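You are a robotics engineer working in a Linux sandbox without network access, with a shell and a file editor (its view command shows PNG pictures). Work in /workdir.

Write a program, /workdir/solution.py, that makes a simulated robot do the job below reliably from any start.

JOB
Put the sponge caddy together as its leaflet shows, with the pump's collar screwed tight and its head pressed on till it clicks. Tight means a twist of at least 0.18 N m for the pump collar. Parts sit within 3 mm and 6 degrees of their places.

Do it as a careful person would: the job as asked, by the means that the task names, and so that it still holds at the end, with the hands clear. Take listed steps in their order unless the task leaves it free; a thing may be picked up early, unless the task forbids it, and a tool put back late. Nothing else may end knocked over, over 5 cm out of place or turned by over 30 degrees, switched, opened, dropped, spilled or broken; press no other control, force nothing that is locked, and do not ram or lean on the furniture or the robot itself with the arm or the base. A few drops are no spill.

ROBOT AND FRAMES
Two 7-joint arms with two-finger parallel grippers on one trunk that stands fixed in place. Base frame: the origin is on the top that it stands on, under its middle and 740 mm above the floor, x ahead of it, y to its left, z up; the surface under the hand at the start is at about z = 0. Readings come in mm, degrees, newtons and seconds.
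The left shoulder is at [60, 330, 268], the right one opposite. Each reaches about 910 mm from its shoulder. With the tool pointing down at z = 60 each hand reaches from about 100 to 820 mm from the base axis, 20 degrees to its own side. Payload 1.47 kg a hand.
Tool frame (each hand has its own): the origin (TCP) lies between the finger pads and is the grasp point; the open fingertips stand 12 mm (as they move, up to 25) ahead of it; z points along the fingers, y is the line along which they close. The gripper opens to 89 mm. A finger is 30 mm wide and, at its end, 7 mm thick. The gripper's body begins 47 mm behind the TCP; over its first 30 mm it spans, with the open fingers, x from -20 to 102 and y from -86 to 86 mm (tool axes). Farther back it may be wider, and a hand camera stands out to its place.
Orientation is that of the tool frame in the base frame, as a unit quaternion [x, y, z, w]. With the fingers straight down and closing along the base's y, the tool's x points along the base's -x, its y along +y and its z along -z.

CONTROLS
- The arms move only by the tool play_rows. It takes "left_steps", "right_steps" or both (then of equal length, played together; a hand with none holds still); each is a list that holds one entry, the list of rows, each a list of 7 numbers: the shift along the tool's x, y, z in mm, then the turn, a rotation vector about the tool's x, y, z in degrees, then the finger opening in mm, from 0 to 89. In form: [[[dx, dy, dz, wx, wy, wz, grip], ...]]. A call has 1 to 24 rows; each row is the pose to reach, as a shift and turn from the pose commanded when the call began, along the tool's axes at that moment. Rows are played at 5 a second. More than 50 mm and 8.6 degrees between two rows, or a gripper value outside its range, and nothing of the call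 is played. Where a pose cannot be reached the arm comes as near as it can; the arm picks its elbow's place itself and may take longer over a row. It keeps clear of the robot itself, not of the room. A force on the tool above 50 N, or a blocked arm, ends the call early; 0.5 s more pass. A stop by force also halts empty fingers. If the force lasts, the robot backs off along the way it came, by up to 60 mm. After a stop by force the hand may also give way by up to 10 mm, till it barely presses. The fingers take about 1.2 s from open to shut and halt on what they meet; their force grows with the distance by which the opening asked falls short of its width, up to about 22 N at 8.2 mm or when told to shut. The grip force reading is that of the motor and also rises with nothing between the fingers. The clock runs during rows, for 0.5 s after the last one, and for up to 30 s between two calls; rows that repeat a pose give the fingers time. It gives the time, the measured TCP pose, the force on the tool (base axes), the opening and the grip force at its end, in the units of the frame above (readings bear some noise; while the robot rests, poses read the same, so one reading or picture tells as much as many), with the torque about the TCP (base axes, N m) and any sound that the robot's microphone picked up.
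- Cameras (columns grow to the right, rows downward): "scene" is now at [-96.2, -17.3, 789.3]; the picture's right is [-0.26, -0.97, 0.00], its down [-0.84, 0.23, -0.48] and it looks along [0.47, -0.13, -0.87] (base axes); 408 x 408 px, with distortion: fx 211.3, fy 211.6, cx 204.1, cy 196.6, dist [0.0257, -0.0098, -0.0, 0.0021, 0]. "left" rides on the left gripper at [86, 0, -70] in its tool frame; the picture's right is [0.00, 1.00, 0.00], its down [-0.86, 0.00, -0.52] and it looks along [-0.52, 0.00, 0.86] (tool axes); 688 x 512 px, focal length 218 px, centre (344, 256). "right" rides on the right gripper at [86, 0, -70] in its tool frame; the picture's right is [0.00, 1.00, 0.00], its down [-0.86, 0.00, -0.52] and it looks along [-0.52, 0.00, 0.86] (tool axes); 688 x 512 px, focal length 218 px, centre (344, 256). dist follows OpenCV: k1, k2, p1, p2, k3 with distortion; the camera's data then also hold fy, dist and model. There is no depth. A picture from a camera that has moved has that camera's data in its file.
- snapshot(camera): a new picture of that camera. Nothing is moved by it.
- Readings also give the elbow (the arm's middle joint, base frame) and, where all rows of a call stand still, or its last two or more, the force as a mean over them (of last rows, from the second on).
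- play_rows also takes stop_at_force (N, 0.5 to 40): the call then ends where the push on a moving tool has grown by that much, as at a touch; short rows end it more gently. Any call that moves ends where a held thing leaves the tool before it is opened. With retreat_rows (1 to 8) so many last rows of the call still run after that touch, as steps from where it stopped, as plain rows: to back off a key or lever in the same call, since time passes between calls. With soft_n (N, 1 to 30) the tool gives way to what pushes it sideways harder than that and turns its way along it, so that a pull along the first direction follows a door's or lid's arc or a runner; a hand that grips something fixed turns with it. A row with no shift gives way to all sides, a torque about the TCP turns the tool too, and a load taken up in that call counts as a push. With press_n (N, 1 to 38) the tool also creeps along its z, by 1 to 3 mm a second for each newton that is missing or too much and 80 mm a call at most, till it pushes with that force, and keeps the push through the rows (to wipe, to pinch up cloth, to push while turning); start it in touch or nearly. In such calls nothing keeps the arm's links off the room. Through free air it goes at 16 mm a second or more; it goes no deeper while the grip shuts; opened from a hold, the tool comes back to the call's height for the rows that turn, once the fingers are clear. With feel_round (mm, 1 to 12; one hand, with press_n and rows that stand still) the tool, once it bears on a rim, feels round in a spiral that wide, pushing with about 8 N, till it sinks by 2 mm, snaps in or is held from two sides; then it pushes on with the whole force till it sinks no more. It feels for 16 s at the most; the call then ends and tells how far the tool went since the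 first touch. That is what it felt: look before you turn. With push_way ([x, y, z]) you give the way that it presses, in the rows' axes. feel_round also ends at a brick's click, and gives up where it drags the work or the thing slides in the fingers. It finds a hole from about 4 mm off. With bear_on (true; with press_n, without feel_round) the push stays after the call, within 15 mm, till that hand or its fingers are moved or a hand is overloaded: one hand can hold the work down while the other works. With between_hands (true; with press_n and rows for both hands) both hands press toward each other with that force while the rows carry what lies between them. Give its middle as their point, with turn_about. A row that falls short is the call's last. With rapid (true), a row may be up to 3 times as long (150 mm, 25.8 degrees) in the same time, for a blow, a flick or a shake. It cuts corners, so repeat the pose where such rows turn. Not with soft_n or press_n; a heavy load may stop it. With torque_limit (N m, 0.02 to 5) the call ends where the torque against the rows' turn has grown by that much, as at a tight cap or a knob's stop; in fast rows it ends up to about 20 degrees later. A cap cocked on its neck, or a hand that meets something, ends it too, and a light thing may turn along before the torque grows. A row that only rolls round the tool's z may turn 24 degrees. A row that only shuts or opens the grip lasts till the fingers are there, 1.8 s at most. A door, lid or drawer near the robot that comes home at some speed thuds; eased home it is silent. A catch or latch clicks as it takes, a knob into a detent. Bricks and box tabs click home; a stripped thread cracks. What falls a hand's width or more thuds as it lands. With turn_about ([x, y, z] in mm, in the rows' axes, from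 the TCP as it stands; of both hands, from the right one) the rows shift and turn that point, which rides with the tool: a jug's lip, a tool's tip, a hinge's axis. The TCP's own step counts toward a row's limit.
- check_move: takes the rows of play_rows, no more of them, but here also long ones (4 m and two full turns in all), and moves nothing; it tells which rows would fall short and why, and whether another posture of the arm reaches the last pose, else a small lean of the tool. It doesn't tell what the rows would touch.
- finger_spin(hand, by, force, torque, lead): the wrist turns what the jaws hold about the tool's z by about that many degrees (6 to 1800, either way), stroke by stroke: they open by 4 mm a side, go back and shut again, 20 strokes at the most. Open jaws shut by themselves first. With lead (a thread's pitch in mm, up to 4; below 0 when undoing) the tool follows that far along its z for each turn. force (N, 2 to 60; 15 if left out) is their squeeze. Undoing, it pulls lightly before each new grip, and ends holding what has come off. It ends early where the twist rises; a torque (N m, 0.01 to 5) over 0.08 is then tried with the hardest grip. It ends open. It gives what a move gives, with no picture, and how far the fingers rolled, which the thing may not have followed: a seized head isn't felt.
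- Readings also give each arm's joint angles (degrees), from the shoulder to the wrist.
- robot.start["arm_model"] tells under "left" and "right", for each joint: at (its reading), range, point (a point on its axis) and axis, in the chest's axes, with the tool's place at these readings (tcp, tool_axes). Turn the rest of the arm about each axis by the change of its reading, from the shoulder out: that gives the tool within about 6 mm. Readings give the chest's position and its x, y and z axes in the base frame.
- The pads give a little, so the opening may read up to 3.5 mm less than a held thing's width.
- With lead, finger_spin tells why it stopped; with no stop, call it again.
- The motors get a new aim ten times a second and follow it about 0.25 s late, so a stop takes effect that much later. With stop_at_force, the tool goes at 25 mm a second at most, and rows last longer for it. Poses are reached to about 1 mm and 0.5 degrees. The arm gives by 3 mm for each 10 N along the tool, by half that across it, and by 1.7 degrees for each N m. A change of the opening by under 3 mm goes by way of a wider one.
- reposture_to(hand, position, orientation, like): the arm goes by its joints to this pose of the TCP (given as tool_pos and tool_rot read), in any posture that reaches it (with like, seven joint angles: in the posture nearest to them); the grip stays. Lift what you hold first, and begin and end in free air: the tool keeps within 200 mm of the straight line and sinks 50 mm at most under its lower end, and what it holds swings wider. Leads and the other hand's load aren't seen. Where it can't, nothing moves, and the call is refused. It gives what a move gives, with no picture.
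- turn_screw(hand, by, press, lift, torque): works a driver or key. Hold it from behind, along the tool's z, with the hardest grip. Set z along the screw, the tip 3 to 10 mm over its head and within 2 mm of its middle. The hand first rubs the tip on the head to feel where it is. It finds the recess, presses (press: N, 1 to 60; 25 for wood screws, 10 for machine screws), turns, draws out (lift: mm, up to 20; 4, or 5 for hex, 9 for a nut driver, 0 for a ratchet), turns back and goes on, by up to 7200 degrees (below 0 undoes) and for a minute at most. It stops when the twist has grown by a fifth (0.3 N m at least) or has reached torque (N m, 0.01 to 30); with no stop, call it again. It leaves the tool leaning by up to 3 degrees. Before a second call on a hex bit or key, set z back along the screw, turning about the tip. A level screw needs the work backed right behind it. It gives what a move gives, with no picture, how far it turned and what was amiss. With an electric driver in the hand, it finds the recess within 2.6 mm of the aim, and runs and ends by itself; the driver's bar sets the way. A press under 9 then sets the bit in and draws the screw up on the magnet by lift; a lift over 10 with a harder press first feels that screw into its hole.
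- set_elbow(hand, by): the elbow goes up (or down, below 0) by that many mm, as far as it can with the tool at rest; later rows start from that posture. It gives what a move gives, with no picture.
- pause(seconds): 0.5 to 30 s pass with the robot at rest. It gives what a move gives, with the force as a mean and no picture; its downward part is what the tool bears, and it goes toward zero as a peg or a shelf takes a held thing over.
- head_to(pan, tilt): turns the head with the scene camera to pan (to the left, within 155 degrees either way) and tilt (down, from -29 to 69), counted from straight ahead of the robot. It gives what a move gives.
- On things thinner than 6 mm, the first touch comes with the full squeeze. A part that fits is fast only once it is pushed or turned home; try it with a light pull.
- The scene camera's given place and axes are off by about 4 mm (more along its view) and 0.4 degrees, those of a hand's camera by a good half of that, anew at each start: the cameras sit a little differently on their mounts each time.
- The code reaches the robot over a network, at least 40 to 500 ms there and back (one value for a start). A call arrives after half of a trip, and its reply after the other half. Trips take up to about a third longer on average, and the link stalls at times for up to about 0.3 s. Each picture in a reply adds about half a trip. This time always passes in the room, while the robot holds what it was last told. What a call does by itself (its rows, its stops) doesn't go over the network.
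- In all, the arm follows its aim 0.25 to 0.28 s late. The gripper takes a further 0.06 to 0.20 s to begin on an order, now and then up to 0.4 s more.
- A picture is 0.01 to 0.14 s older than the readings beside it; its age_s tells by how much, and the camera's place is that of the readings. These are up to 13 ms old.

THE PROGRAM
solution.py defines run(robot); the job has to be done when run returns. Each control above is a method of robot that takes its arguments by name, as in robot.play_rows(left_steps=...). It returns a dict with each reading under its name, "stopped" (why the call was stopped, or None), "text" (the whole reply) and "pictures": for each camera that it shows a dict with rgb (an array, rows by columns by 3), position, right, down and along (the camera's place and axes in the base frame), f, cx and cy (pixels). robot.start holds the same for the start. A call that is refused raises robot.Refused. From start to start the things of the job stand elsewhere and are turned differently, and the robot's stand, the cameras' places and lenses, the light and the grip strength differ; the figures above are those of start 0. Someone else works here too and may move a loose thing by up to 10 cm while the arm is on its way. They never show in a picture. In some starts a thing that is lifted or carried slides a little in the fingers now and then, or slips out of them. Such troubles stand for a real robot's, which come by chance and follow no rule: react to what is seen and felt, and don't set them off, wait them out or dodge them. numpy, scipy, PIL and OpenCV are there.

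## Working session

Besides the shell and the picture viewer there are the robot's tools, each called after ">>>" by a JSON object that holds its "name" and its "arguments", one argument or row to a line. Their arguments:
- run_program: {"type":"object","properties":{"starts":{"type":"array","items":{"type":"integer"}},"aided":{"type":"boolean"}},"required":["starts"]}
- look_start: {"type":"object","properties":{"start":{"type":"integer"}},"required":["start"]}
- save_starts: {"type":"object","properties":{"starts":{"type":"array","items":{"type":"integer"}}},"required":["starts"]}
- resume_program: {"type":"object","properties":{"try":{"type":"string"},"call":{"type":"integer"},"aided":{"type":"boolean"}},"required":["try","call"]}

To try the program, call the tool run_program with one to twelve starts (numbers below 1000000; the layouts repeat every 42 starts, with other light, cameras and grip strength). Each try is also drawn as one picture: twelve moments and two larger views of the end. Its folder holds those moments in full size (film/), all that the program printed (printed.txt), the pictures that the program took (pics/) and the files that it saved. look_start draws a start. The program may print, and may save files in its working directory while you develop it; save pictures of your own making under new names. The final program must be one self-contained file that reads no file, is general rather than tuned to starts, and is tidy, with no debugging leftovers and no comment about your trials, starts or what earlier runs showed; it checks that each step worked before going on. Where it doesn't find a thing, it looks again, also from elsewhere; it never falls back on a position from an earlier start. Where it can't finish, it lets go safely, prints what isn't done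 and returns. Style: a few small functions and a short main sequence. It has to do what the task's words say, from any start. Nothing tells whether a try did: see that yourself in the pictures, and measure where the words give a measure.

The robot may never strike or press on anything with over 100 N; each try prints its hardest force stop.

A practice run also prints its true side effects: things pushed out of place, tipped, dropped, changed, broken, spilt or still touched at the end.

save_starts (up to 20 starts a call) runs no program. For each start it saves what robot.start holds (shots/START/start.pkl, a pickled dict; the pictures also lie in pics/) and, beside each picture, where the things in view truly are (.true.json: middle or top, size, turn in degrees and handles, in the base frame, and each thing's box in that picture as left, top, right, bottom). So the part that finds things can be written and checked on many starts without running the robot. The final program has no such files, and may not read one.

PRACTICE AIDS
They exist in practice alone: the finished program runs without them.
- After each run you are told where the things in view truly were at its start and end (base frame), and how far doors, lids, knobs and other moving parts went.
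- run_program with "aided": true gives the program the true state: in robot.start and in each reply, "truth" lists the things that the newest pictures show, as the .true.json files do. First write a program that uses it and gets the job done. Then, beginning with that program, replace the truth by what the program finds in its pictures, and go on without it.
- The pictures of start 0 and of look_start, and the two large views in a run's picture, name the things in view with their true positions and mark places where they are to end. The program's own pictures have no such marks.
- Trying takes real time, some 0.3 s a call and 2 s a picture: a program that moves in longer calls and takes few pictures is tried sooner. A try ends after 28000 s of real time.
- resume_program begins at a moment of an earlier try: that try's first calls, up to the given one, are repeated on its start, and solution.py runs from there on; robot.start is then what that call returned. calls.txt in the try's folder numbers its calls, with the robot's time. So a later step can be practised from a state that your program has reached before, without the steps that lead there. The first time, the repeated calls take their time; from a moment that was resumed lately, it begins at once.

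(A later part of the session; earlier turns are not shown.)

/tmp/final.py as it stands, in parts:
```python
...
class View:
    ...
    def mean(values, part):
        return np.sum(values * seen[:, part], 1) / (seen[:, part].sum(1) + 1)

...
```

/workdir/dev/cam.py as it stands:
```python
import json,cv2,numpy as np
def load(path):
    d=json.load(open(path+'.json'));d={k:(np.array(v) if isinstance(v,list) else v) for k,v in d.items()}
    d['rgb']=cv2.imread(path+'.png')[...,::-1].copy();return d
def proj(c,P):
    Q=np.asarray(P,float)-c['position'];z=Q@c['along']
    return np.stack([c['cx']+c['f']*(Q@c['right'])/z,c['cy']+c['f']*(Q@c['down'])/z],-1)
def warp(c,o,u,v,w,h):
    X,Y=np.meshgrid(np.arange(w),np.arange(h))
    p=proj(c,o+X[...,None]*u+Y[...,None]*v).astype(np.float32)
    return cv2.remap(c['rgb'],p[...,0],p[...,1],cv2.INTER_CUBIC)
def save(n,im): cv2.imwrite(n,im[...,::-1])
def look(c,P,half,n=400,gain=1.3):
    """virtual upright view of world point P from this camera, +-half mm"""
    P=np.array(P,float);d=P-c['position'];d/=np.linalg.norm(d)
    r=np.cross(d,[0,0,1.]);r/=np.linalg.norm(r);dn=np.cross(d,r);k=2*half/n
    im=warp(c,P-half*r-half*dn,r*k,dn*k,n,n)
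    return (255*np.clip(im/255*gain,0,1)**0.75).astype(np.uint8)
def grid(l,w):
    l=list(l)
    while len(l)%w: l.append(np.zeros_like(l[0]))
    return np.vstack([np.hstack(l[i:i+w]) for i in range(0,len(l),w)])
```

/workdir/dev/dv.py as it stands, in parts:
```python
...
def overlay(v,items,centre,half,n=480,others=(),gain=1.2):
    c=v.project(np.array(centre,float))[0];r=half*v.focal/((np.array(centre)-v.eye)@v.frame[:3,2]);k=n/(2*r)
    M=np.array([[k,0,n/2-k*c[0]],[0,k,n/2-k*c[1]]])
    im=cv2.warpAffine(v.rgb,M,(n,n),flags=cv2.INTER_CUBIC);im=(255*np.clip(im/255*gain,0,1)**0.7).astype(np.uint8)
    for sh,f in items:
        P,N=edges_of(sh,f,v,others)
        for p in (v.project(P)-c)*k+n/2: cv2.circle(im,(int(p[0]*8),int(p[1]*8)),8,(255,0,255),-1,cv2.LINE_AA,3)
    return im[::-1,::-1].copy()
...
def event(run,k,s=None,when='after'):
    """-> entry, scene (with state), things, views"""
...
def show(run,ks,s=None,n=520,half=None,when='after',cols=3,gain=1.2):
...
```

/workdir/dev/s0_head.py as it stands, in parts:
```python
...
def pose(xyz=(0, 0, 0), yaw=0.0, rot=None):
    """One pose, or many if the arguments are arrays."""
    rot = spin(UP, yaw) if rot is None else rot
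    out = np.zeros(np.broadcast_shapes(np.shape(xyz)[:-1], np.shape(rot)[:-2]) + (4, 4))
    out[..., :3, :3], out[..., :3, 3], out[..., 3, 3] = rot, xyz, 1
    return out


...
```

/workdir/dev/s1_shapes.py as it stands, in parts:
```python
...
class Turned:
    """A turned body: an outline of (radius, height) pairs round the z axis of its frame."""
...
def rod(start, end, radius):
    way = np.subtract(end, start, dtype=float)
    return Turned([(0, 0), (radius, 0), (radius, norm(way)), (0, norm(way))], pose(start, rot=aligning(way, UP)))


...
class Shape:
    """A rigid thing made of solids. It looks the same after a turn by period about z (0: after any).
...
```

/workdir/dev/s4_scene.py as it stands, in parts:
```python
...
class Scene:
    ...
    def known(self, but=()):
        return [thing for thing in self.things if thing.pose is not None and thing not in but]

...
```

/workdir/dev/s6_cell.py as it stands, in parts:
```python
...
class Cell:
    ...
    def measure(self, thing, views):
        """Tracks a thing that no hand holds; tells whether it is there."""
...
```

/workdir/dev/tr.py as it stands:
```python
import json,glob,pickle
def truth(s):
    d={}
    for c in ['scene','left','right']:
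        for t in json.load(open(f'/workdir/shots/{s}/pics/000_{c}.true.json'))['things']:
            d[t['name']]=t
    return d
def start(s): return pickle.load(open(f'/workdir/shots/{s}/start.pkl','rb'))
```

View /workdir/dev/a.png

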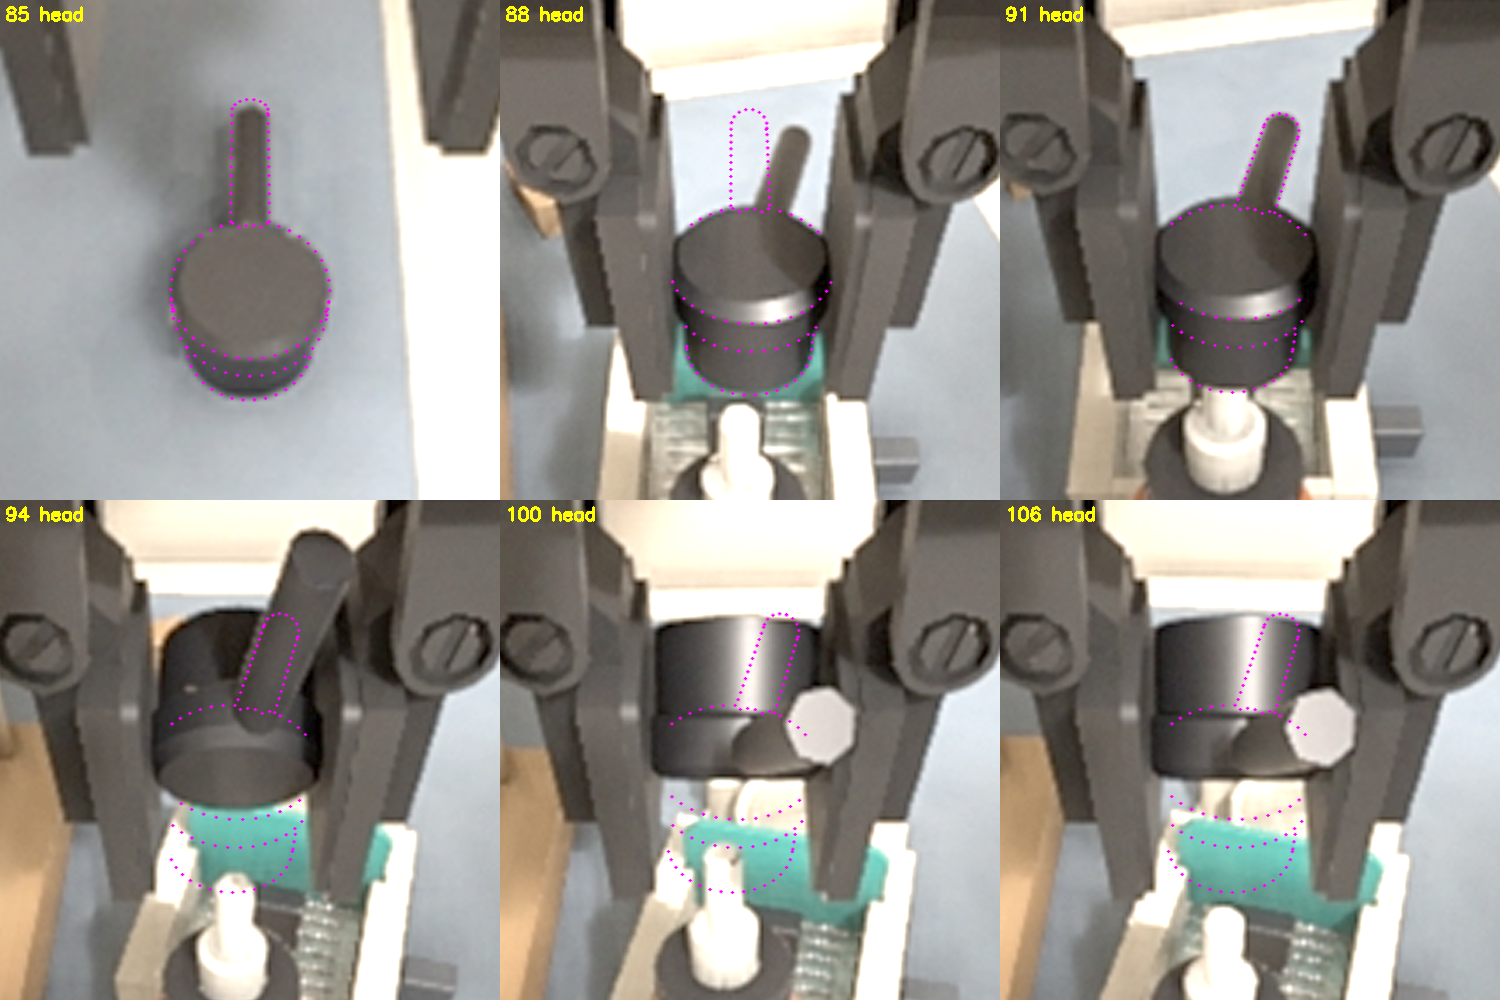

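```bash
cd /workdir/dev; grep -c "hard to see" ../runs/03[1-9]_*/printed.txt ../runs/04*/printed.txt | grep -v ":0"; grep -h "hard to see" ../runs/03[1-9]_*/printed.txt | sort | uniq -c; sed -n 1,175p s1_shapes.py
```

```text
../runs/036_start109/printed.txt:1
../runs/040_start122/printed.txt:8
      1 the pan is hard to see in the fingers


# ---------------------------------------------------------------- shapes

@dataclass
class Box:
    x: tuple
    y: tuple
    z: tuple

    def corners(self):
        return lattice(self.x, self.y, self.z)

    def holds(self, points):
        low, high = np.transpose([self.x, self.y, self.z])
        return np.all((points > low) & (points < high), -1)

    def skin(self, step):
        limits = [self.x, self.y, self.z]
        points = lattice(*[np.linspace(low, high, int(np.ceil((high - low) / step)) + 1) for low, high in limits])
        return points[~self.holds(points)]

    def creases(self, step):
        limits = [self.x, self.y, self.z]
        for axis, way in enumerate(np.eye(3)):
            along = divide(*limits[axis], step)
            for corner in lattice(*[(0,) if k == axis else limits[k] for k in range(3)]):
                yield corner + along[:, None] * way, np.tile(way, (len(along), 1))

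    def contours(self, eye, step):
        return ()


class Plate:
    """A flat body: a convex outline of (y, z) pairs, running anticlockwise, between two values of x."""

    def __init__(self, x, outline):
        self.faces = np.array([[(side, *point) for point in outline] for side in x], float)

    def corners(self):
        return self.faces.reshape(-1, 3)

    def holds(self, points):
        sides = np.roll(self.faces[0], -1, 0) - self.faces[0]
        within = np.all(np.cross(sides, points[..., None, :] - self.faces[0])[..., 0] > 0, -1)
        return within & (points[..., 0] > self.faces[0, 0, 0]) & (points[..., 0] < self.faces[1, 0, 0])

    def creases(self, step):
        for start, end in [*zip(self.corners(), np.roll(self.faces, -1, 1).reshape(-1, 3)), *zip(*self.faces)]:
            along = divide(0, norm(end - start), step)
            yield start + along[:, None] * unit(end - start), np.tile(unit(end - start), (len(along), 1))

    def contours(self, eye, step):
        return ()


class Turned:
    """A turned body: an outline of (radius, height) pairs round the z axis of its frame."""

    def __init__(self, outline, frame=np.eye(4)):
        self.outline, self.frame = np.array(outline, float), frame

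    def corners(self):
        radius, heights = self.outline[:, 0].max(), self.outline[:, 1]
        return apply(self.frame, lattice((-radius, radius), (-radius, radius), (heights.min(), heights.max())))

    def holds(self, points):
        local = apply(inv(self.frame), points)
        radius, height = np.hypot(local[..., 0], local[..., 1]), local[..., 2]
        inside = np.zeros(radius.shape, bool)
        for (r0, z0), (r1, z1) in zip(self.outline, np.roll(self.outline, -1, 0)):
            if z0 != z1:
                inside ^= ((z0 > height) != (z1 > height)) & (radius < r0 + (height - z0) * (r1 - r0) / (z1 - z0))
        return inside

    def creases(self, step):
        ways = unit(np.roll(self.outline, -1, 0) - self.outline)
        for (radius, height), bend in zip(self.outline, np.sum(ways * np.roll(ways, 1, 0), 1)):
            if radius > 0 and bend < 0.8:
                a = divide(0, 2 * np.pi, min(step / radius, 0.4))
                ring = np.column_stack([radius * np.cos(a), radius * np.sin(a), np.full(len(a), height)])
                yield apply(self.frame, ring), unit(np.cross(UP, ring)) @ self.frame[:3, :3].T

    def contours(self, eye, step):
        """Where the sight lines from the eye graze the outside."""
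        eye = apply(inv(self.frame), eye)[0]
        for start, end in zip(self.outline, self.outline[1:]):
            way = unit(end - start)
            if way[1] > 0.1:
                radius, height = (start + divide(0, norm(end - start), step)[:, None] * way).T
                cos = (start[0] + way[0] / way[1] * (eye[2] - start[1])) / max(np.hypot(*eye[:2]), 1e-6)
                for side in (-1, 1) if abs(cos) < 0.97 else ():
                    a = np.arctan2(eye[1], eye[0]) + side * np.arccos(cos)
                    out = np.array([np.cos(a), np.sin(a), 0])
                    yield (apply(self.frame, radius[:, None] * out + height[:, None] * UP),
                           np.tile(self.frame[:3, :3] @ (way[0] * out + way[1] * UP), (len(radius), 1)))


def joined(pieces):
    pieces = list(pieces) or [(NOWHERE, NOWHERE)]
    return np.vstack([piece[0] for piece in pieces]), np.vstack([piece[1] for piece in pieces])


def rod(start, end, radius):
    way = np.subtract(end, start, dtype=float)
    return Turned([(0, 0), (radius, 0), (radius, norm(way)), (0, norm(way))], pose(start, rot=aligning(way, UP)))


def tube(x, y, inner, outer, z):
    return Turned([(inner, z[0]), (outer, z[0]), (outer, z[1]), (inner, z[1])], pose((x, y, 0)))


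class Shape:
    """A rigid thing made of solids. It looks the same after a turn by period about z (0: after any).

    Its first paint is the one at the point mark. When it has fallen over, one of the directions lies is up.
    Let go at the angle leans, it settles upright."""

    def __init__(self, paints, solids, period=360, mark=None, lies=(), leans=0):
        self.paints, self.solids, self.period = tuple(paints.split()), solids, period
        self.lies, self.leans = lies, leans
        corners = np.vstack([solid.corners() for solid in solids])
        self.low, self.high = corners.min(0), corners.max(0)
        self.middle, self.size = (self.low + self.high) / 2, self.high - self.low
        self.mark = self.middle if mark is None else np.array(mark, float)
        self.step = np.clip(self.size.max() / 30, 2, 4)
        self.sketched = {}

    def twin(self, frame, like):
        """Of the poses that look the same as this one, the one nearest to like."""
        turn = yaw_of(inv(frame) @ like)
        return frame @ pose(yaw=turn - wrap(turn, self.period) if self.period else turn)

    def twins(self, frame):
        """Poses that look the same as this one; of a round thing on its side, one has a level y axis."""
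        first = np.degrees(np.arctan2(frame[2, 1], frame[2, 0])) if not self.period and frame[2, 2] < 0.99 else 0
        return frame @ pose(yaw=first + np.arange(0, 360, self.period or 15))

    def holds(self, points):
        return np.any([solid.holds(points) for solid in self.solids], 0)

    @cached_property
    def cells(self):
        """Which cubic millimetres are filled, with an empty border."""
        cells = np.zeros(np.ceil(self.size).astype(int) + 2, bool)
        for solid in self.solids:
            corners = solid.corners() - self.low + 1
            block = tuple(slice(int(a), int(np.ceil(b))) for a, b in zip(corners.min(0), corners.max(0)))
            cells[block] |= solid.holds(np.moveaxis(np.mgrid[block], 0, -1) + self.low - 0.499)
        return cells

    @cached_property
    def core(self):
        return ndimage.minimum_filter(self.cells, 3)

    @cached_property
    def filling(self):
        return np.argwhere(self.cells) + self.low - 0.5

    @cached_property
    def skin(self):
        return thinned(np.argwhere(self.cells & ~self.core) + self.low - 0.5, 1.4)

    @cached_property
    def hull(self):
        """A few points that stand for the whole thing when it is checked against obstacles."""
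        return thinned(np.vstack([self.creases[0], self.skin]), np.clip(self.size.max() / 12, 6, 12))

    @cached_property
    def creases(self):
        """Points on the sharp edges and the edges' directions there."""
        points, ways = joined(crease for solid in self.solids for crease in solid.creases(self.step))
        first = np.where(np.abs(ways[:, 2:]) > 0.9, (1.0, 0, 0), unit(np.cross(ways, UP)))
        second = np.cross(ways, first)
        around = np.radians(np.arange(15, 360, 30))
```

```bash
cd /workdir/dev; sed -n 95,302p s2_vision.py
```

```text
            depth = np.minimum(depth, cv2.fillConvexPoly(np.full_like(depth, 9999), outline, local[:, 2].mean()))
        return cv2.erode(depth, np.ones((3, 3)))

    def cover(self, things):
        """The same with these things in the way as well."""
        depth = np.full(self.size[::-1], 9999, np.float32)
        for thing in things:
            local = apply((inv(self.frame) @ thing.pose).astype("f4"), thing.shape.skin.astype("f4"))
            local = local[local[:, 2] > 10]
            np.minimum.at(depth.reshape(-1), self.spots(local), local[:, 2] + np.float32(5))
        return np.minimum(cv2.erode(depth, np.ones((3, 3))), self.own_cover)

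    def beside(self, things, lines):
        """The view without the colours and edges that these things, and the lines through these points, account for."""
        rest, cover, known = copy(self), self.cover(things), [lines[self.shows(lines, self.own_cover)]]
        rest.kept, rest.new_colours, rest.new_edges = {}, *np.ones((2, *cover.shape), np.float32)
        for thing in things:
            there = self.cover([thing]) <= np.minimum(cover, self.own_cover - 1)
            rest.new_colours[there] = 1 - self.likeness(thing.shape.paints)[there]
            rest.new_edges[there & (thing.shape in (LEAFLET, TRAY))] = 0
            known.append(apply(thing.pose, visible_edges(thing.shape, thing.pose, self, cover)[0]))
        for point in self.project(np.vstack(known)).round().astype(int):
            cv2.circle(rest.new_edges, point, 3, 0, -1)
        return rest

    def likeness(self, paints):
        """How well each pixel's colour fits one of the paints, from 0 to 1."""
        if paints not in self.kept:
            shade = shades(self.smooth) - self.camera.table_shade
            shade[..., 0] += 0.16 * shade[..., 2]  # shadows are warmer
            misfit = np.min([np.square((shade - model[0]) / model[1]).sum(-1)
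                             for model in (np.float32(PAINTS[paint]).T for paint in paints)], 0)
            self.kept[paints] = self.new_colours / (1 + np.square(misfit / 4))
        return self.kept[paints]

    def grain(self, blur):
        """The edge at each pixel as a complex number: its clearness, at twice its direction's angle."""
        if blur not in self.kept:
            image = np.log(self.smooth + 15)
            across, down = (cv2.Sobel(image, cv2.CV_32F, *order) / 8 for order in ((1, 0), (0, 1)))
            edge = np.square(down - 1j * across).sum(-1)
            edge *= self.new_edges / (np.abs(edge) + 0.004)
            self.kept[blur] = (1 + blur / 4) * (blurred(edge.real.copy(), blur) + 1j * blurred(edge.imag.copy(), blur))
        return self.kept[blur]


def rate(shape, frames, looks, slack=0.0):
    """How well the looks, each a view with its cover, bear out the shape at each pose, from 0 to 1.

    Edges count if they are within about slack mm. Also gives how many views' worth of the shape were seen."""
    total, worth = np.zeros(len(frames)), np.zeros(len(frames))
    for view, cover in looks:
        placed = (inv(view.frame) @ frames).astype("f4")
        middles = apply(placed, shape.middle)[:, 0]
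        margins = 0.3 * norm(shape.size) * view.focal / norm(middles)[:, None]
        inside = np.flatnonzero(np.all(np.abs(view.pixels(middles) - view.centre) < view.centre + margins, 1))
        for chosen in np.array_split(inside, len(inside) // 2000 + 1) if len(inside) else ():
            toward = -(middles[chosen, None] @ placed[chosen, :3, :3])[:, 0]
            directions, which = np.unique(np.argmax(toward @ DIRECTIONS.T, 1), return_inverse=True)
            local = apply(placed[chosen], np.array([shape.sketch(direction) for direction in directions])[which])
            blur = min(round(slack * view.focal / np.median(norm(middles[inside]))), 4)
            score, share = rate_sketches(view, cover, local, shape.paints, blur)
            total[chosen] += share * score
            worth[chosen] += share
    return total / (worth + 0.1 * np.sqrt(len(looks))), worth


def rate_sketches(view, cover, local, paints, blur):
    spots = view.spots(local)
    seen = (local[..., 2] > 10) & (local[..., 2] < cover.take(spots))

    def mean(values, part):
        return np.sum(values * seen[:, part], 1) / (seen[:, part].sum(1) + 1)

    edges, inside, outside = slice(0, EDGES), slice(-2 * PATCHES, -PATCHES), slice(-PATCHES, None)
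    along = (view.pixels(local[:, EDGES:2 * EDGES]) - view.pixels(local[:, edges])).view(np.complex64)[..., 0]
    agreement = (view.grain(blur).take(spots[:, edges]) * along.conj() / (along + 1e-6)).real
    likeness = view.likeness(paints).take(spots[:, inside.start:])
    colour = mean(likeness[:, :PATCHES], inside) - 0.5 * mean(likeness[:, PATCHES:], outside)
    return 0.65 * mean(agreement, edges) + 0.35 * colour, seen[:, edges].mean(1)


def improve(shape, frames, looks, spread, basis=None):
    """The best pose near any of these, and its rating. Spread: how far to try along and about the axes of basis."""
    for scale in (1, 0.7, 0.5, 0.3, 0.2, 0.1):
        steps = CHANCE.normal(size=(len(frames), max(30, 300 // len(frames)), 6)) * spread * scale
        steps[:, 0] = 0
        tried = nudged(frames[:, None], steps, pose(apply(frames, shape.middle)) if basis is None else basis)
        scores = rate(shape, tried.reshape(-1, 4, 4), looks, 0.5 * scale * min(*spread[:2], 6))[0].reshape(len(frames), -1)
        best = np.argsort(-scores.max(1))[:max(1, len(frames) * 2 // 3)]
        frames = tried[best, scores[best].argmax(1)]
    scores = rate(shape, frames, looks)[0]
    return frames[scores.argmax()], scores.max()


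def polish(shape, frame, looks):
    """The best pose on the table within a good part of the shape's size from this one, and its rating."""
    level = pose(apply(frame, shape.middle)[0], yaw_of(frame))
    reach = np.abs(inv(level) @ frame)[:3, :3] @ shape.size / 5
    for scale in (1, 0.5, 0.2):
        frame, score = improve(shape, frame[None], looks, scale * FLAT * (*reach, 0, 0, 8), level)
    return frame, score


def support(shape, frame, looks):
    """How well the looks bear out all the edges that they should show of the shape at this pose, from 0 to 1."""
    total, count = 0, 20
    for view, cover in looks:
        points, ways = visible_edges(shape, frame, view, cover)
        points, ahead = view.project(apply(frame, points)), view.project(apply(frame, points + ways))
        along, (columns, rows) = (ahead - points) @ (1, 1j), (points + 0.5).astype(int).T
        total += np.sum(view.grain(0)[rows, columns] * along.conj() / (along + 1e-6)).real
        count += len(points)
    return total / count


def visible_edges(shape, frame, view, cover):
    points, ways = shape.edges(apply(inv(frame), view.eye)[0])
    seen = view.shows(apply(frame, points), cover)
    return points[seen], ways[seen]


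def likely_spots(shape, height, looks, area, free):
    """The free points at this height over the area where the views show the shape's first paint among edges."""
    radius = np.clip(np.sort(shape.size)[1] / 2, 15, 35)
    points = lattice(*area, [height])
    total, worth = 0, 0.5
    for view, cover in looks:
        blur = radius * view.focal / max(view.eye[2] - height, 100)
        image = (0.3 + blurred(view.likeness(shape.paints[:1]), blur / 3)) * blurred(np.abs(view.grain(0)), blur)
        seen = view.shows(points, cover)
        total, worth = total + seen * np.sqrt(image.take(view.spots(apply(inv(view.frame), points)))), worth + seen
    merit = (free(points) * total / worth).reshape(len(area[0]), -1)
    peaks = np.flatnonzero(merit == ndimage.maximum_filter(merit, int(radius / 2.5)).clip(1e-6))
    peaks = peaks[np.argsort(-merit.take(peaks))[:round(110 / np.sqrt(shape.size.max()))]]
    around = span(15 + 0.6 * radius, 3.2 + radius / 12)
    return (points[peaks, None] + lattice(around, around, [0])).reshape(-1, 3)


def guesses(shape, rest, looks, area, free):
    """The most promising poses in which the shape lies on the table like this, on ground that is free."""
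    mark = apply(rest, shape.mark)[0]
    period = shape.period if abs(rest[2, 2]) > 0.99 else 360
    yaws = np.arange(0, period or 1, np.clip(1500 / shape.size.max(), 7.5, 20))
    spots = likely_spots(shape, mark[2], looks, area, free)
    frames = (pose(spots[:, None], yaws) @ shifted(rest, -mark)).reshape(-1, 4, 4)
    frames = frames[free(apply(frames, some(shape.filling, 30))).mean(1) > 0.9]
    frames = frames[np.argsort(-rate(shape, frames, looks, 2 + shape.size.max() / 60)[0])[:600]]
    return frames[np.sort(np.unique(np.round(frames[:, :2] / (0.4, 0.4, 0.4, 15)), axis=0, return_index=True)[1])[:24]]


def tumbles(shape, looks, area, near, sunk):
    """The most promising poses in which the shape lies any way up on or against the things that it is near.

    sunk tells how far a shape at a pose has to rise to lie on them."""
    spots, frames = np.vstack([likely_spots(shape, height, looks, area, near) for height in (20, 60)]), []
    for _ in range(20 if len(spots) else 0):
        tried = pose(CHANCE.choice(spots, 5000), rot=Rotation.random(5000, CHANCE).as_matrix()) @ pose(-shape.mark)
        frames += list(shifted(tried, sunk(shape, tried)[:, None] * UP))
    frames = np.reshape(frames, (-1, 4, 4))
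    return frames[np.argsort(-rate(shape, frames, looks, 4)[0])[:48]]


def edge_offsets(view, points, normals, reach):
    """How far along its normal (pixels) the best picture edge lies from each point, and how clear it is."""
    steps = span(reach + 1, 0.25)
    line = view.project(points)[:, None] + steps[:, None] * normals[:, None]
    aside = 0.8 * normals[:, None, ::-1] * (1, -1)
    colours = sum(view.read(view.smooth, line + k * aside) for k in (-1, 0, 1)) / 3
    slope = norm(colours[:, 4:] - colours[:, :-4])
    clear = np.tanh(slope / (0.12 * (colours.mean((1, 2))[:, None] + 25)))
    steps = steps[3:-3]
    peak = (slope[:, 1:-1] >= slope[:, :-2]) & (slope[:, 1:-1] > slope[:, 2:])
    merit = peak * clear[:, 1:-1] * np.exp(-0.5 * (steps / (0.7 * reach)) ** 2)
    best, rows = merit.argmax(1), np.arange(len(points))
    before, at, after = (slope[rows, best + k] for k in range(3))
    fraction = np.clip(0.5 * (before - after) / np.minimum(before - 2 * at + after, -1e-6), -0.5, 0.5)
    return steps[best] + 0.25 * fraction, (merit[rows, best] > 0) * clear[rows, best + 1]


def pixel_slopes(view, points, normals, basis):
    """How many pixels each point moves along its normal per step along and about the axes of basis."""
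    local = apply(inv(view.frame), points)
    slope = np.column_stack([normals, -np.sum(normals * local[:, :2], 1) / local[:, 2]]) * view.focal / local[:, 2:]
    slope = slope @ view.frame[:3, :3].T @ basis[:3, :3]
    return np.hstack([slope, np.radians(np.cross(apply(inv(basis), points), slope))])


MAT = np.array([355.0, 610.0])
MAT_OUTLINE = joined(Box(*np.outer(MAT, (-0.5, 0.5)), (0, 0.1)).creases(2))[0]


def find_mat(views):
    """The pose of the work mat's middle, its x axis pointing away from the robot; None if the views do not show it."""
    best = pose((400, 0, 0))
    for reach, step, turns in ((700, 8, span(88, 4)), (420, 2.5, span(3, 0.4))):
        floor, found = lattice(span(reach, step), span(reach, step), [0]), []
        for frame in best @ pose(yaw=turns):
            points, evidence = apply(frame, floor), 0
            for view in views:
                mat, table = (view.likeness((paint,)).take(view.spots(apply(inv(view.frame), points)))
                              for paint in ("mat", "cream"))
                evidence = evidence + view.shows(points, view.own_cover) * (mat - 0.5 * table - 0.1)
            sums = cv2.blur(evidence.reshape(len(span(reach, step)), -1), tuple(np.int32(MAT[::-1] / step) | 1),
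                            borderType=cv2.BORDER_CONSTANT)
            found.append((sums.max(), frame @ pose(floor[sums.argmax()])))
        score, best = max(found, key=lambda entry: entry[0])
    return best if score > 0.1 else None
```

```bash
cd /workdir/dev; cat > t67.py <<'EOF'
from dv import *
import glob,re
def head_events(runs):
    out=[]
    for d in sorted(sum([glob.glob(f'/workdir/runs/{r:03d}_start*') for r in runs],[])):
        if not os.path.exists(d+'/printed.txt'): continue
        for l in open(d+'/printed.txt'):
            m=re.match(r'\[(\d+)\]  track head worth (\S+) \[(.*?)\]',l)
            if m: out.append((int(d.split('/')[-1][:3]),int(d.split('start')[-1]),int(m[1]),float(m[2]),m[3]))
    return out
if __name__=='__main__':
    E=head_events([31,32,39,40]);ims=[]
    for r,s,k,w,f in E: print(r,s,k,w,f,end=' | ')
    for r,s in[(39,118),(39,119),(40,121),(40,124)]:
        ks=[e[2] for e in E if e[:2]==(r,s)][-4:]
        for k in (ks[0],ks[2],ks[3]):
            e,sc,th,vs=event(r,k,s);t=th['head']
            ims.append(overlay(vs[-1],[(t.shape,t.pose)],t.middle,36,380,[(o.shape,o.pose) for o in sc.known([t])],1.6))
    cv2.imwrite('a.png',np.hstack([np.vstack(ims[i:i+3]) for i in range(0,12,3)])[...,::-1])
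EOF
python3 t67.py
```

```text
31 103 84 1.0 0.66 | 31 103 87 0.83 0.54 0.46 | 31 103 90 0.83 0.6 | 31 103 92 1.0 0.54 | 31 104 17 1.0 0.61 | 31 104 18 0.75 0.52 0.46 0.46 | 31 104 19 0.75 0.54 0.47 | 31 104 20 1.0 0.61 | 31 105 84 1.0 0.4  0.42 0.39 | 31 105 87 0.78 0.53 0.4  0.44 | 31 105 90 0.81 0.56 0.47 | 31 105 92 1.0 0.49 | 32 104 90 1.0 0.42 0.44 0.41 | 32 104 91 1.0 0.55 0.43 | 32 104 94 0.84 0.51 0.47 0.45 | 32 104 97 0.81 0.53 0.47 0.44 | 32 104 99 1.0 0.43 | 32 106 16 1.0 0.69 | 32 106 17 0.81 0.65 | 32 106 18 0.83 0.64 | 32 106 19 1.0 0.67 | 32 106 87 1.0 0.68 | 32 106 90 0.8 0.61 | 32 106 93 0.78 0.58 | 32 106 95 1.0 0.6 | 39 118 88 1.0 0.69 | 39 118 91 0.81 0.49 0.43 0.41 | 39 118 94 0.81 0.55 0.45 | 39 118 96 1.0 0.6 | 39 119 83 1.0 0.63 | 39 119 86 0.81 0.69 | 39 119 89 0.8 0.67 | 39 119 91 1.0 0.57 | 39 120 89 1.0 0.71 | 39 120 90 1.0 0.16 0.5  0.51 | 39 120 91 1.0 0.7 | 39 120 94 0.84 0.7 | 39 120 97 0.86 0.71 | 39 120 99 1.0 0.55 | 40 121 81 1.0 0.62 | 40 121 84 0.78 0.62 | 40 121 87 0.8 0.68 | 40 121 89 1.0 0.59 | 40 122 85 1.0 0.59 | 40 122 88 0.81 0.46 0.37 0.32 | 40 122 91 0.8 0.45 0.37 0.46 | 40 122 94 0.7 0.28 0.25 0.23 | 40 122 97 0.75 0.29 0.27 0.21 | 40 122 100 0.73 0.27 0.28 0.28 | 40 122 103 0.72 0.3  0.26 0.27 | 40 122 106 0.73 0.28 0.24 0.29 | 40 122 109 0.72 0.28 0.21 0.25 | 40 122 110 0.72 0.2  0.29 0.37 | 40 122 111 0.62 0.44 0.35 0.3  | 40 122 112 0.59 0.44 0.35 0.33 | 40 122 115 1.0 0.58 | 40 122 122 1.0 0.62 | 40 122 123 0.8 0.5  0.48 0.47 | 40 122 124 0.81 0.52 0.48 0.37 | 40 122 125 1.0 0.24 0.31 0.28 | 40 122 126 1.0 0.24 0.35 0.32 | 40 122 127 1.0 0.41 0.36 0.34 | 40 122 130 0.77 0.38 0.37 0.33 | 40 122 133 0.77 0.4  0.35 0.32 | 40 122 136 0.77 0.39 0.35 0.29 | 40 122 138 1.0 0.6 | 40 122 141 0.8 0.55 0.46 | 40 122 144 0.81 0.53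 0.4  0.43 | 40 122 146 1.0 0.54 | 40 123 93 1.0 0.64 | 40 123 96 0.84 0.43 0.35 0.41 | 40 123 99 0.81 0.47 0.37 0.32 | 40 123 101 1.0 0.38 | 40 124 12 1.0 0.58 0.48 | 40 124 13 1.0 0.05 0.04 0.06 | 40 124 15 1.0 0.52 0.43 0.42 | 40 124 16 0.81 0.49 0.43 0.44 | 40 124 17 0.81 0.49 0.47 0.42 | 40 124 18 1.0 0.59 | 40 124 93 1.0 0.56 0.51 | 40 124 96 0.78 0.58 | 40 124 99 0.78 0.63 | 40 124 101 1.0 0.56 | 
```

View /workdir/dev/a.png

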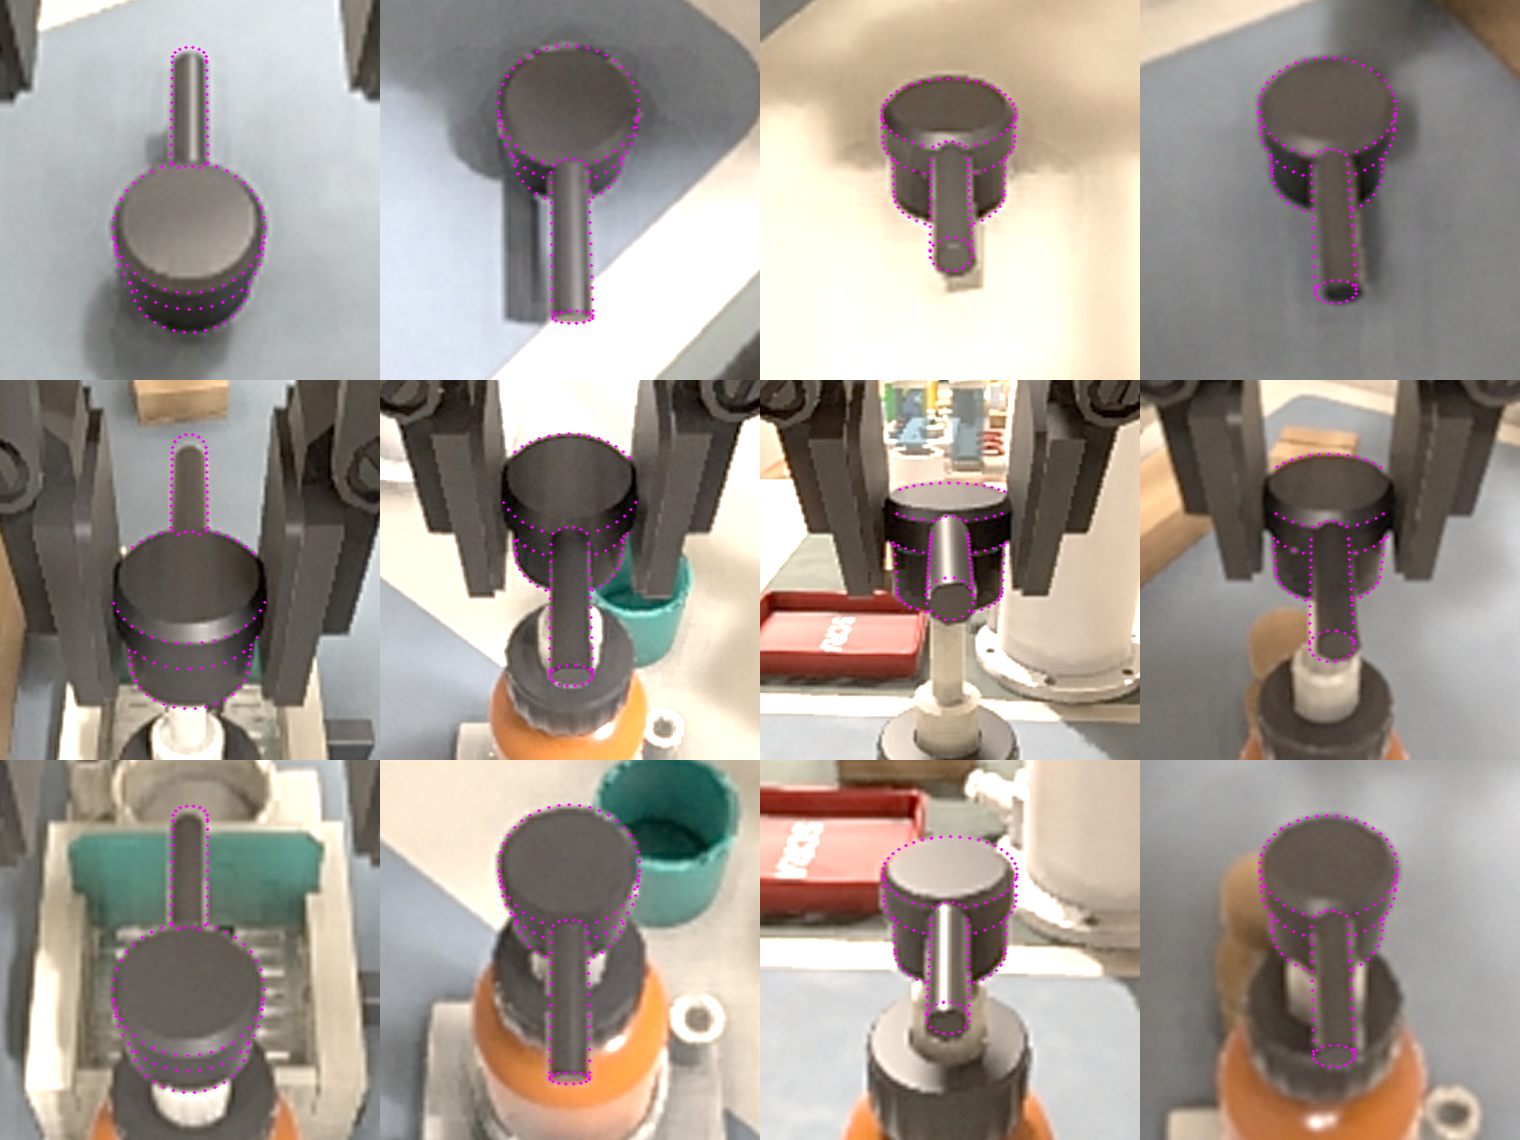

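```bash
cd /workdir/dev; cat > t68.py <<'EOF'
from t67 import *
E=[e for e in head_events([32,39,40]) if e[1] not in(122,123) and max(map(float,e[4].split()))>0.48]+[(40,122,k,0,0) for k in(85,138,141,144,146)]
D=[]
for r,s,k,*_ in E:
    e,sc,th,vs=event(r,k,s);t=th['head'];looks=list(sc.looks(t,vs))
    D.append((t,t.pose.copy(),looks,e['args'][0],e['args'][1] if len(e['args'])>1 else pose(t.middle)))
def shape(p):
    z0,z1,L,r,R,zt,zc,rc,zs,rs=p
    return Shape("black",[Turned([(3.9,0),(rs,0),(rs,zs),(R,zs),(R,zc),(rc,zt),(0,zt),(0,12),(3.9,12)]),rod((12,0,z0),(L,0,z1),r)],mark=(0,0,12))
def score(p,each=False):
    S=shape(p);f=[]
    for t,P,looks,sp,b in D:
        t.shape=S;t.pose=P.copy();f.append(measure({t:looks},{t:(sp,b)},(1.5,1,.7,.5,.5)))
    return np.round(f,2) if each else np.mean(f)
p=np.array([17,17,40,3.4,13.2,21,19.8,11.7,13.5,11.4]);best=score(p);print(len(D),best,flush=True)
for st in(0.6,0.3,0.15):
  for _ in range(2):
    for i in range(len(p)):
        for sg in(1,-1):
            q=p.copy();q[i]+=sg*st*(0.4 if i in(3,4,9) else 1);s=score(q)
            if s>best+2e-4: p,best=q,s;break
    print(st,p.round(2),round(best,3),flush=True)
print(score(p,True))
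EOF
timeout 560 python3 t68.py
```

```text
43 0.5924302241056594
0.6 [17.   16.4  39.4   3.16 13.44 21.   19.8  11.1  13.5  11.4 ] 0.638
0.6 [17.   15.8  39.4   3.16 13.2  21.   19.8  11.1  13.5  11.4 ] 0.653
0.3 [17.3  15.5  39.4   3.28 13.32 21.   19.5  11.1  13.5  11.4 ] 0.67
0.3 [17.3  15.5  39.4   3.28 13.32 21.   19.5  11.1  13.5  11.4 ] 0.67
0.15 [17.3  15.5  39.4   3.28 13.32 21.   19.5  11.1  13.5  11.46] 0.671
0.15 [17.3  15.5  39.4   3.28 13.32 21.   19.5  11.1  13.5  11.46] 0.671
[0.63 0.64 0.65 0.74 0.76 0.73 0.74 0.74 0.67 0.66 0.61 0.76 0.67 0.69 0.64 0.62 0.69 0.68 0.64 0.73 0.71 0.68 0.72 0.72 0.61 0.67 0.68 0.69 0.66 0.69 0.64 0.69 0.67
 0.65 0.62 0.57 0.59 0.57 0.69 0.66 0.7  0.67 0.62]
```

```bash
cd /workdir/dev; grep -E "^\[(11[3-9]|12[0-9]|130|13[78])\]|^    head" ../runs/040_start122/printed.txt | cut -c1-150; python3 -c "
from dv import *
show(40,[115,122,123,124,125,126,127,130],122,n=380,cols=4,gain=1.5,half=45)"
```

```text
[113]    head 0.35 fit 0.27 [0.43 0.43] 0 [254.  67.  10.] [0. 0. 1.]
    head 0.29 fit 0.33 [0.3 0.3] 0 [251.  73.  10.] [ 0.99 -0.04  0.16]
    head 0.28 fit 0.30 [0.31 0.31] 0 [253.  72.  10.] [-0.83  0.53  0.16]
    head 0.46 fit 0.50 [0.49 0.49] 0 [253.  74.  10.] [-0.  0. -1.]
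    head 0.35 fit 0.27 [0.43 0.43] 0 [254.  67.  10.] [-0.  0.  1.]
    head 0.47 fit 0.51 [0.49 0.49] 0 [252.  74.  10.] [-0.  0. -1.]
    head 0.28 fit 0.29 [0.32 0.32] 0 [254.  68.  10.] [-0.89  0.43 -0.16]
[114]    head 0.32 fit 0.27 [0.42 0.42] 0 [254.  67.  10.] [0. 0. 1.]
    head 0.29 fit 0.33 [0.33 0.32] 0 [251.  73.  10.] [ 0.99 -0.02  0.16]
    head 0.26 fit 0.26 [0.32 0.3 ] 0 [253.  71.   9.] [-0.8   0.58  0.16]
    head 0.49 fit 0.48 [0.51 0.49] 0 [252.  74.  10.] [ 0. -0. -1.]
    head 0.48 fit 0.53 [0.5  0.48] 0.03 [252.  74.  12.] [-0.02  0.03 -1.  ]
    head 0.32 fit 0.28 [0.42 0.42] 0 [254.  68.  10.] [-0.  0.  1.]
    head 0.45 fit 0.49 [0.55 0.53] 0.03 [252.  74.  -0.] [ 0.04 -0.01  1.  ]
    head 0.49 fit 0.49 [0.51 0.49] 0 [252.  74.  10.] [-0. -0. -1.]
[115]  track head worth 1.00 [0.58] score 0.58 [ 0.  -0.4  0. ] [-0.   0.  -0.4] 
[116]    head 0.31 fit 0.32 [0.35 0.35] 0 [242.  53.  11.] [-0. -0.  1.]
    head 0.25 fit 0.28 [0.29 0.29] 0 [230.  75.  10.] [0.48 0.86 0.16]
    head 0.46 fit 0.56 [0.44 0.42] 0 [234.  56.  10.] [ 0.87 -0.47  0.16]
    head 0.32 fit 0.31 [0.34 0.34] 0 [238.  54.  10.] [ 0.  0. -1.]
    head 0.30 fit 0.34 [0.4  0.38] 0.03 [239.  54.  14.] [-0.37 -0.11  0.92]
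    head 0.30 fit 0.32 [0.4  0.38] 0.03 [240.  53.  17.] [-0.31 -0.12  0.95]
    head 0.29 fit 0.35 [0.29 0.28] 0 [245.  50.  10.] [-0.88  0.45 -0.16]
    head 0.29 fit 0.30 [0.35 0.34] 0 [237.  55.  10.] [ 0. -0.  1.]
    head 0.34 fit 0.32 [0.35 0.35] 0 [238.  54.  11.] [-0. -0. -1.]
[117]    head 0.28 fit 0.26 [0.36 0.34] 0 [239.  51.  11.] [-0.  0.  1.]
    head 0.25 fit 0.26 [0.3 0.3] 0 [229.  74.  10.] [0.5  0.85 0.16]
    head 0.47 fit 0.52 [0.44 0.4 ] 0 [234.  56.  10.] [ 0.87 -0.46  0.16]
    head 0.30 fit 0.31 [0.36 0.36] 0 [238.  54.  10.] [ 0.  0. -1.]
    head 0.29 fit 0.30 [0.4  0.39] 0.03 [238.  54.  11.] [ 0.3  -0.04 -0.95]
    head 0.29 fit 0.32 [0.39 0.38] 0.03 [238.  54.  12.] [ 0.09 -0.07 -0.99]
    head 0.27 fit 0.30 [0.31 0.29] 0 [235.  56.  10.] [-0.91  0.39 -0.16]
    head 0.28 fit 0.25 [0.38 0.36] 0 [238.  52.  10.] [-0. -0.  1.]
    head 0.30 fit 0.33 [0.4 0.4] 0.03 [239.  53.   4.] [-0.07 -0.03  1.  ]
[118]  track pot worth 1.00 [0.67] score 0.72 [ 1.1 -0.4 -0. ] [-0.  0. -0.] 
[119]  track pot worth 0.86 [0.54 0.47] score 0.71 [-0.5  0.2  0.5] [ 0.  -0.1 -0. ] 
[120]  track pot worth 0.84 [0.55 0.45] score 0.70 [0.  0.1 0.1] [ 0.1 -0.   0. ] 
[121]  track pot worth 1.00 [0.56 0.47] score 0.69 [0.9 0.7 0. ] [-0.  0.  0.] 
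[122]  track head worth 1.00 [0.62] score 0.66 [-0.2  0.3 -0. ] [-0.   0.   1.1] 
[123]  track head worth 0.80 [0.5  0.48 0.47] score 0.61 [ 0.4 -0.1 -0.4] [ 0.  -0.5  0. ] 
[124]  track head worth 0.81 [0.52 0.48 0.37] score 0.54 [ 0.5 -0.3 -0.4] [ 0.  -0.3  0.1] 
[125]  track head worth 1.00 [0.24 0.31 0.28] score 0.49 [ 3.6 -6.7 -0. ] [-0.  -0.  -3.7] 
[126]  track head worth 1.00 [0.24 0.35 0.32] score 0.51 [ 1.5  5.8 -0. ] [ 0.   0.  11.1] 
[127]  track head worth 1.00 [0.41 0.36 0.34] score 0.49 [-0.4  0.2 -0. ] [ 0.  -0.  -0.1] 
[128]  track base worth 0.39 [0.57 0.48] score 0.55 [ 0.1 -0.6  0. ] [ 0. -0. -0.] 
[129]  track collar worth 0.67 [0.6] score 0.66 [-0.5 -0.1 -0. ] [ 0. -0.  0.] 
[130]  track head worth 0.77 [0.38 0.37 0.33] score 0.33 [-0.   0.3  0. ] [-0.   0.1  0.2] UNSEEN
[137]    head 0.60 fit 0.58 [0.62 0.62] 0 [303. -41.  10.] [-0. -0.  1.]
    head 0.28 fit 0.25 [0.38 0.38] 0 [305. -42.  10.] [-0.96 -0.24  0.16]
    head 0.30 fit 0.27 [0.39 0.39] 0 [300. -43.  10.] [ 0.96 -0.25  0.16]
    head 0.38 fit 0.32 [0.49 0.49] 0 [302. -41.  10.] [ 0. -0. -1.]
    head 0.17 fit 0.29 [0.13 0.03] 0.02 [ 419. -136.  179.] [ 0.06 -0.04  1.  ]
    head 0.16 fit 0.27 [0.18 0.01] 0.02 [ 409. -131.  150.] [0.1  0.17 0.98]
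    head 0.20 fit 0.26 [0.34 0.03] 0.02 [ 415. -136.  124.] [0.12 0.18 0.98]
    head 0.38 fit 0.33 [0.5 0.5] 0 [303. -41.  10.] [ 0.  0. -1.]
    head 0.61 fit 0.60 [0.62 0.62] 0 [302. -41.  10.] [-0. -0.  1.]
    head 0.29 fit 0.25 [0.38 0.38] 0 [306. -40.  10.] [-0.97 -0.16 -0.16]
[138]  track head worth 1.00 [0.6] score 0.65 [-0.4 -0.1  0. ] [-0.  -0.   1.1] 
```

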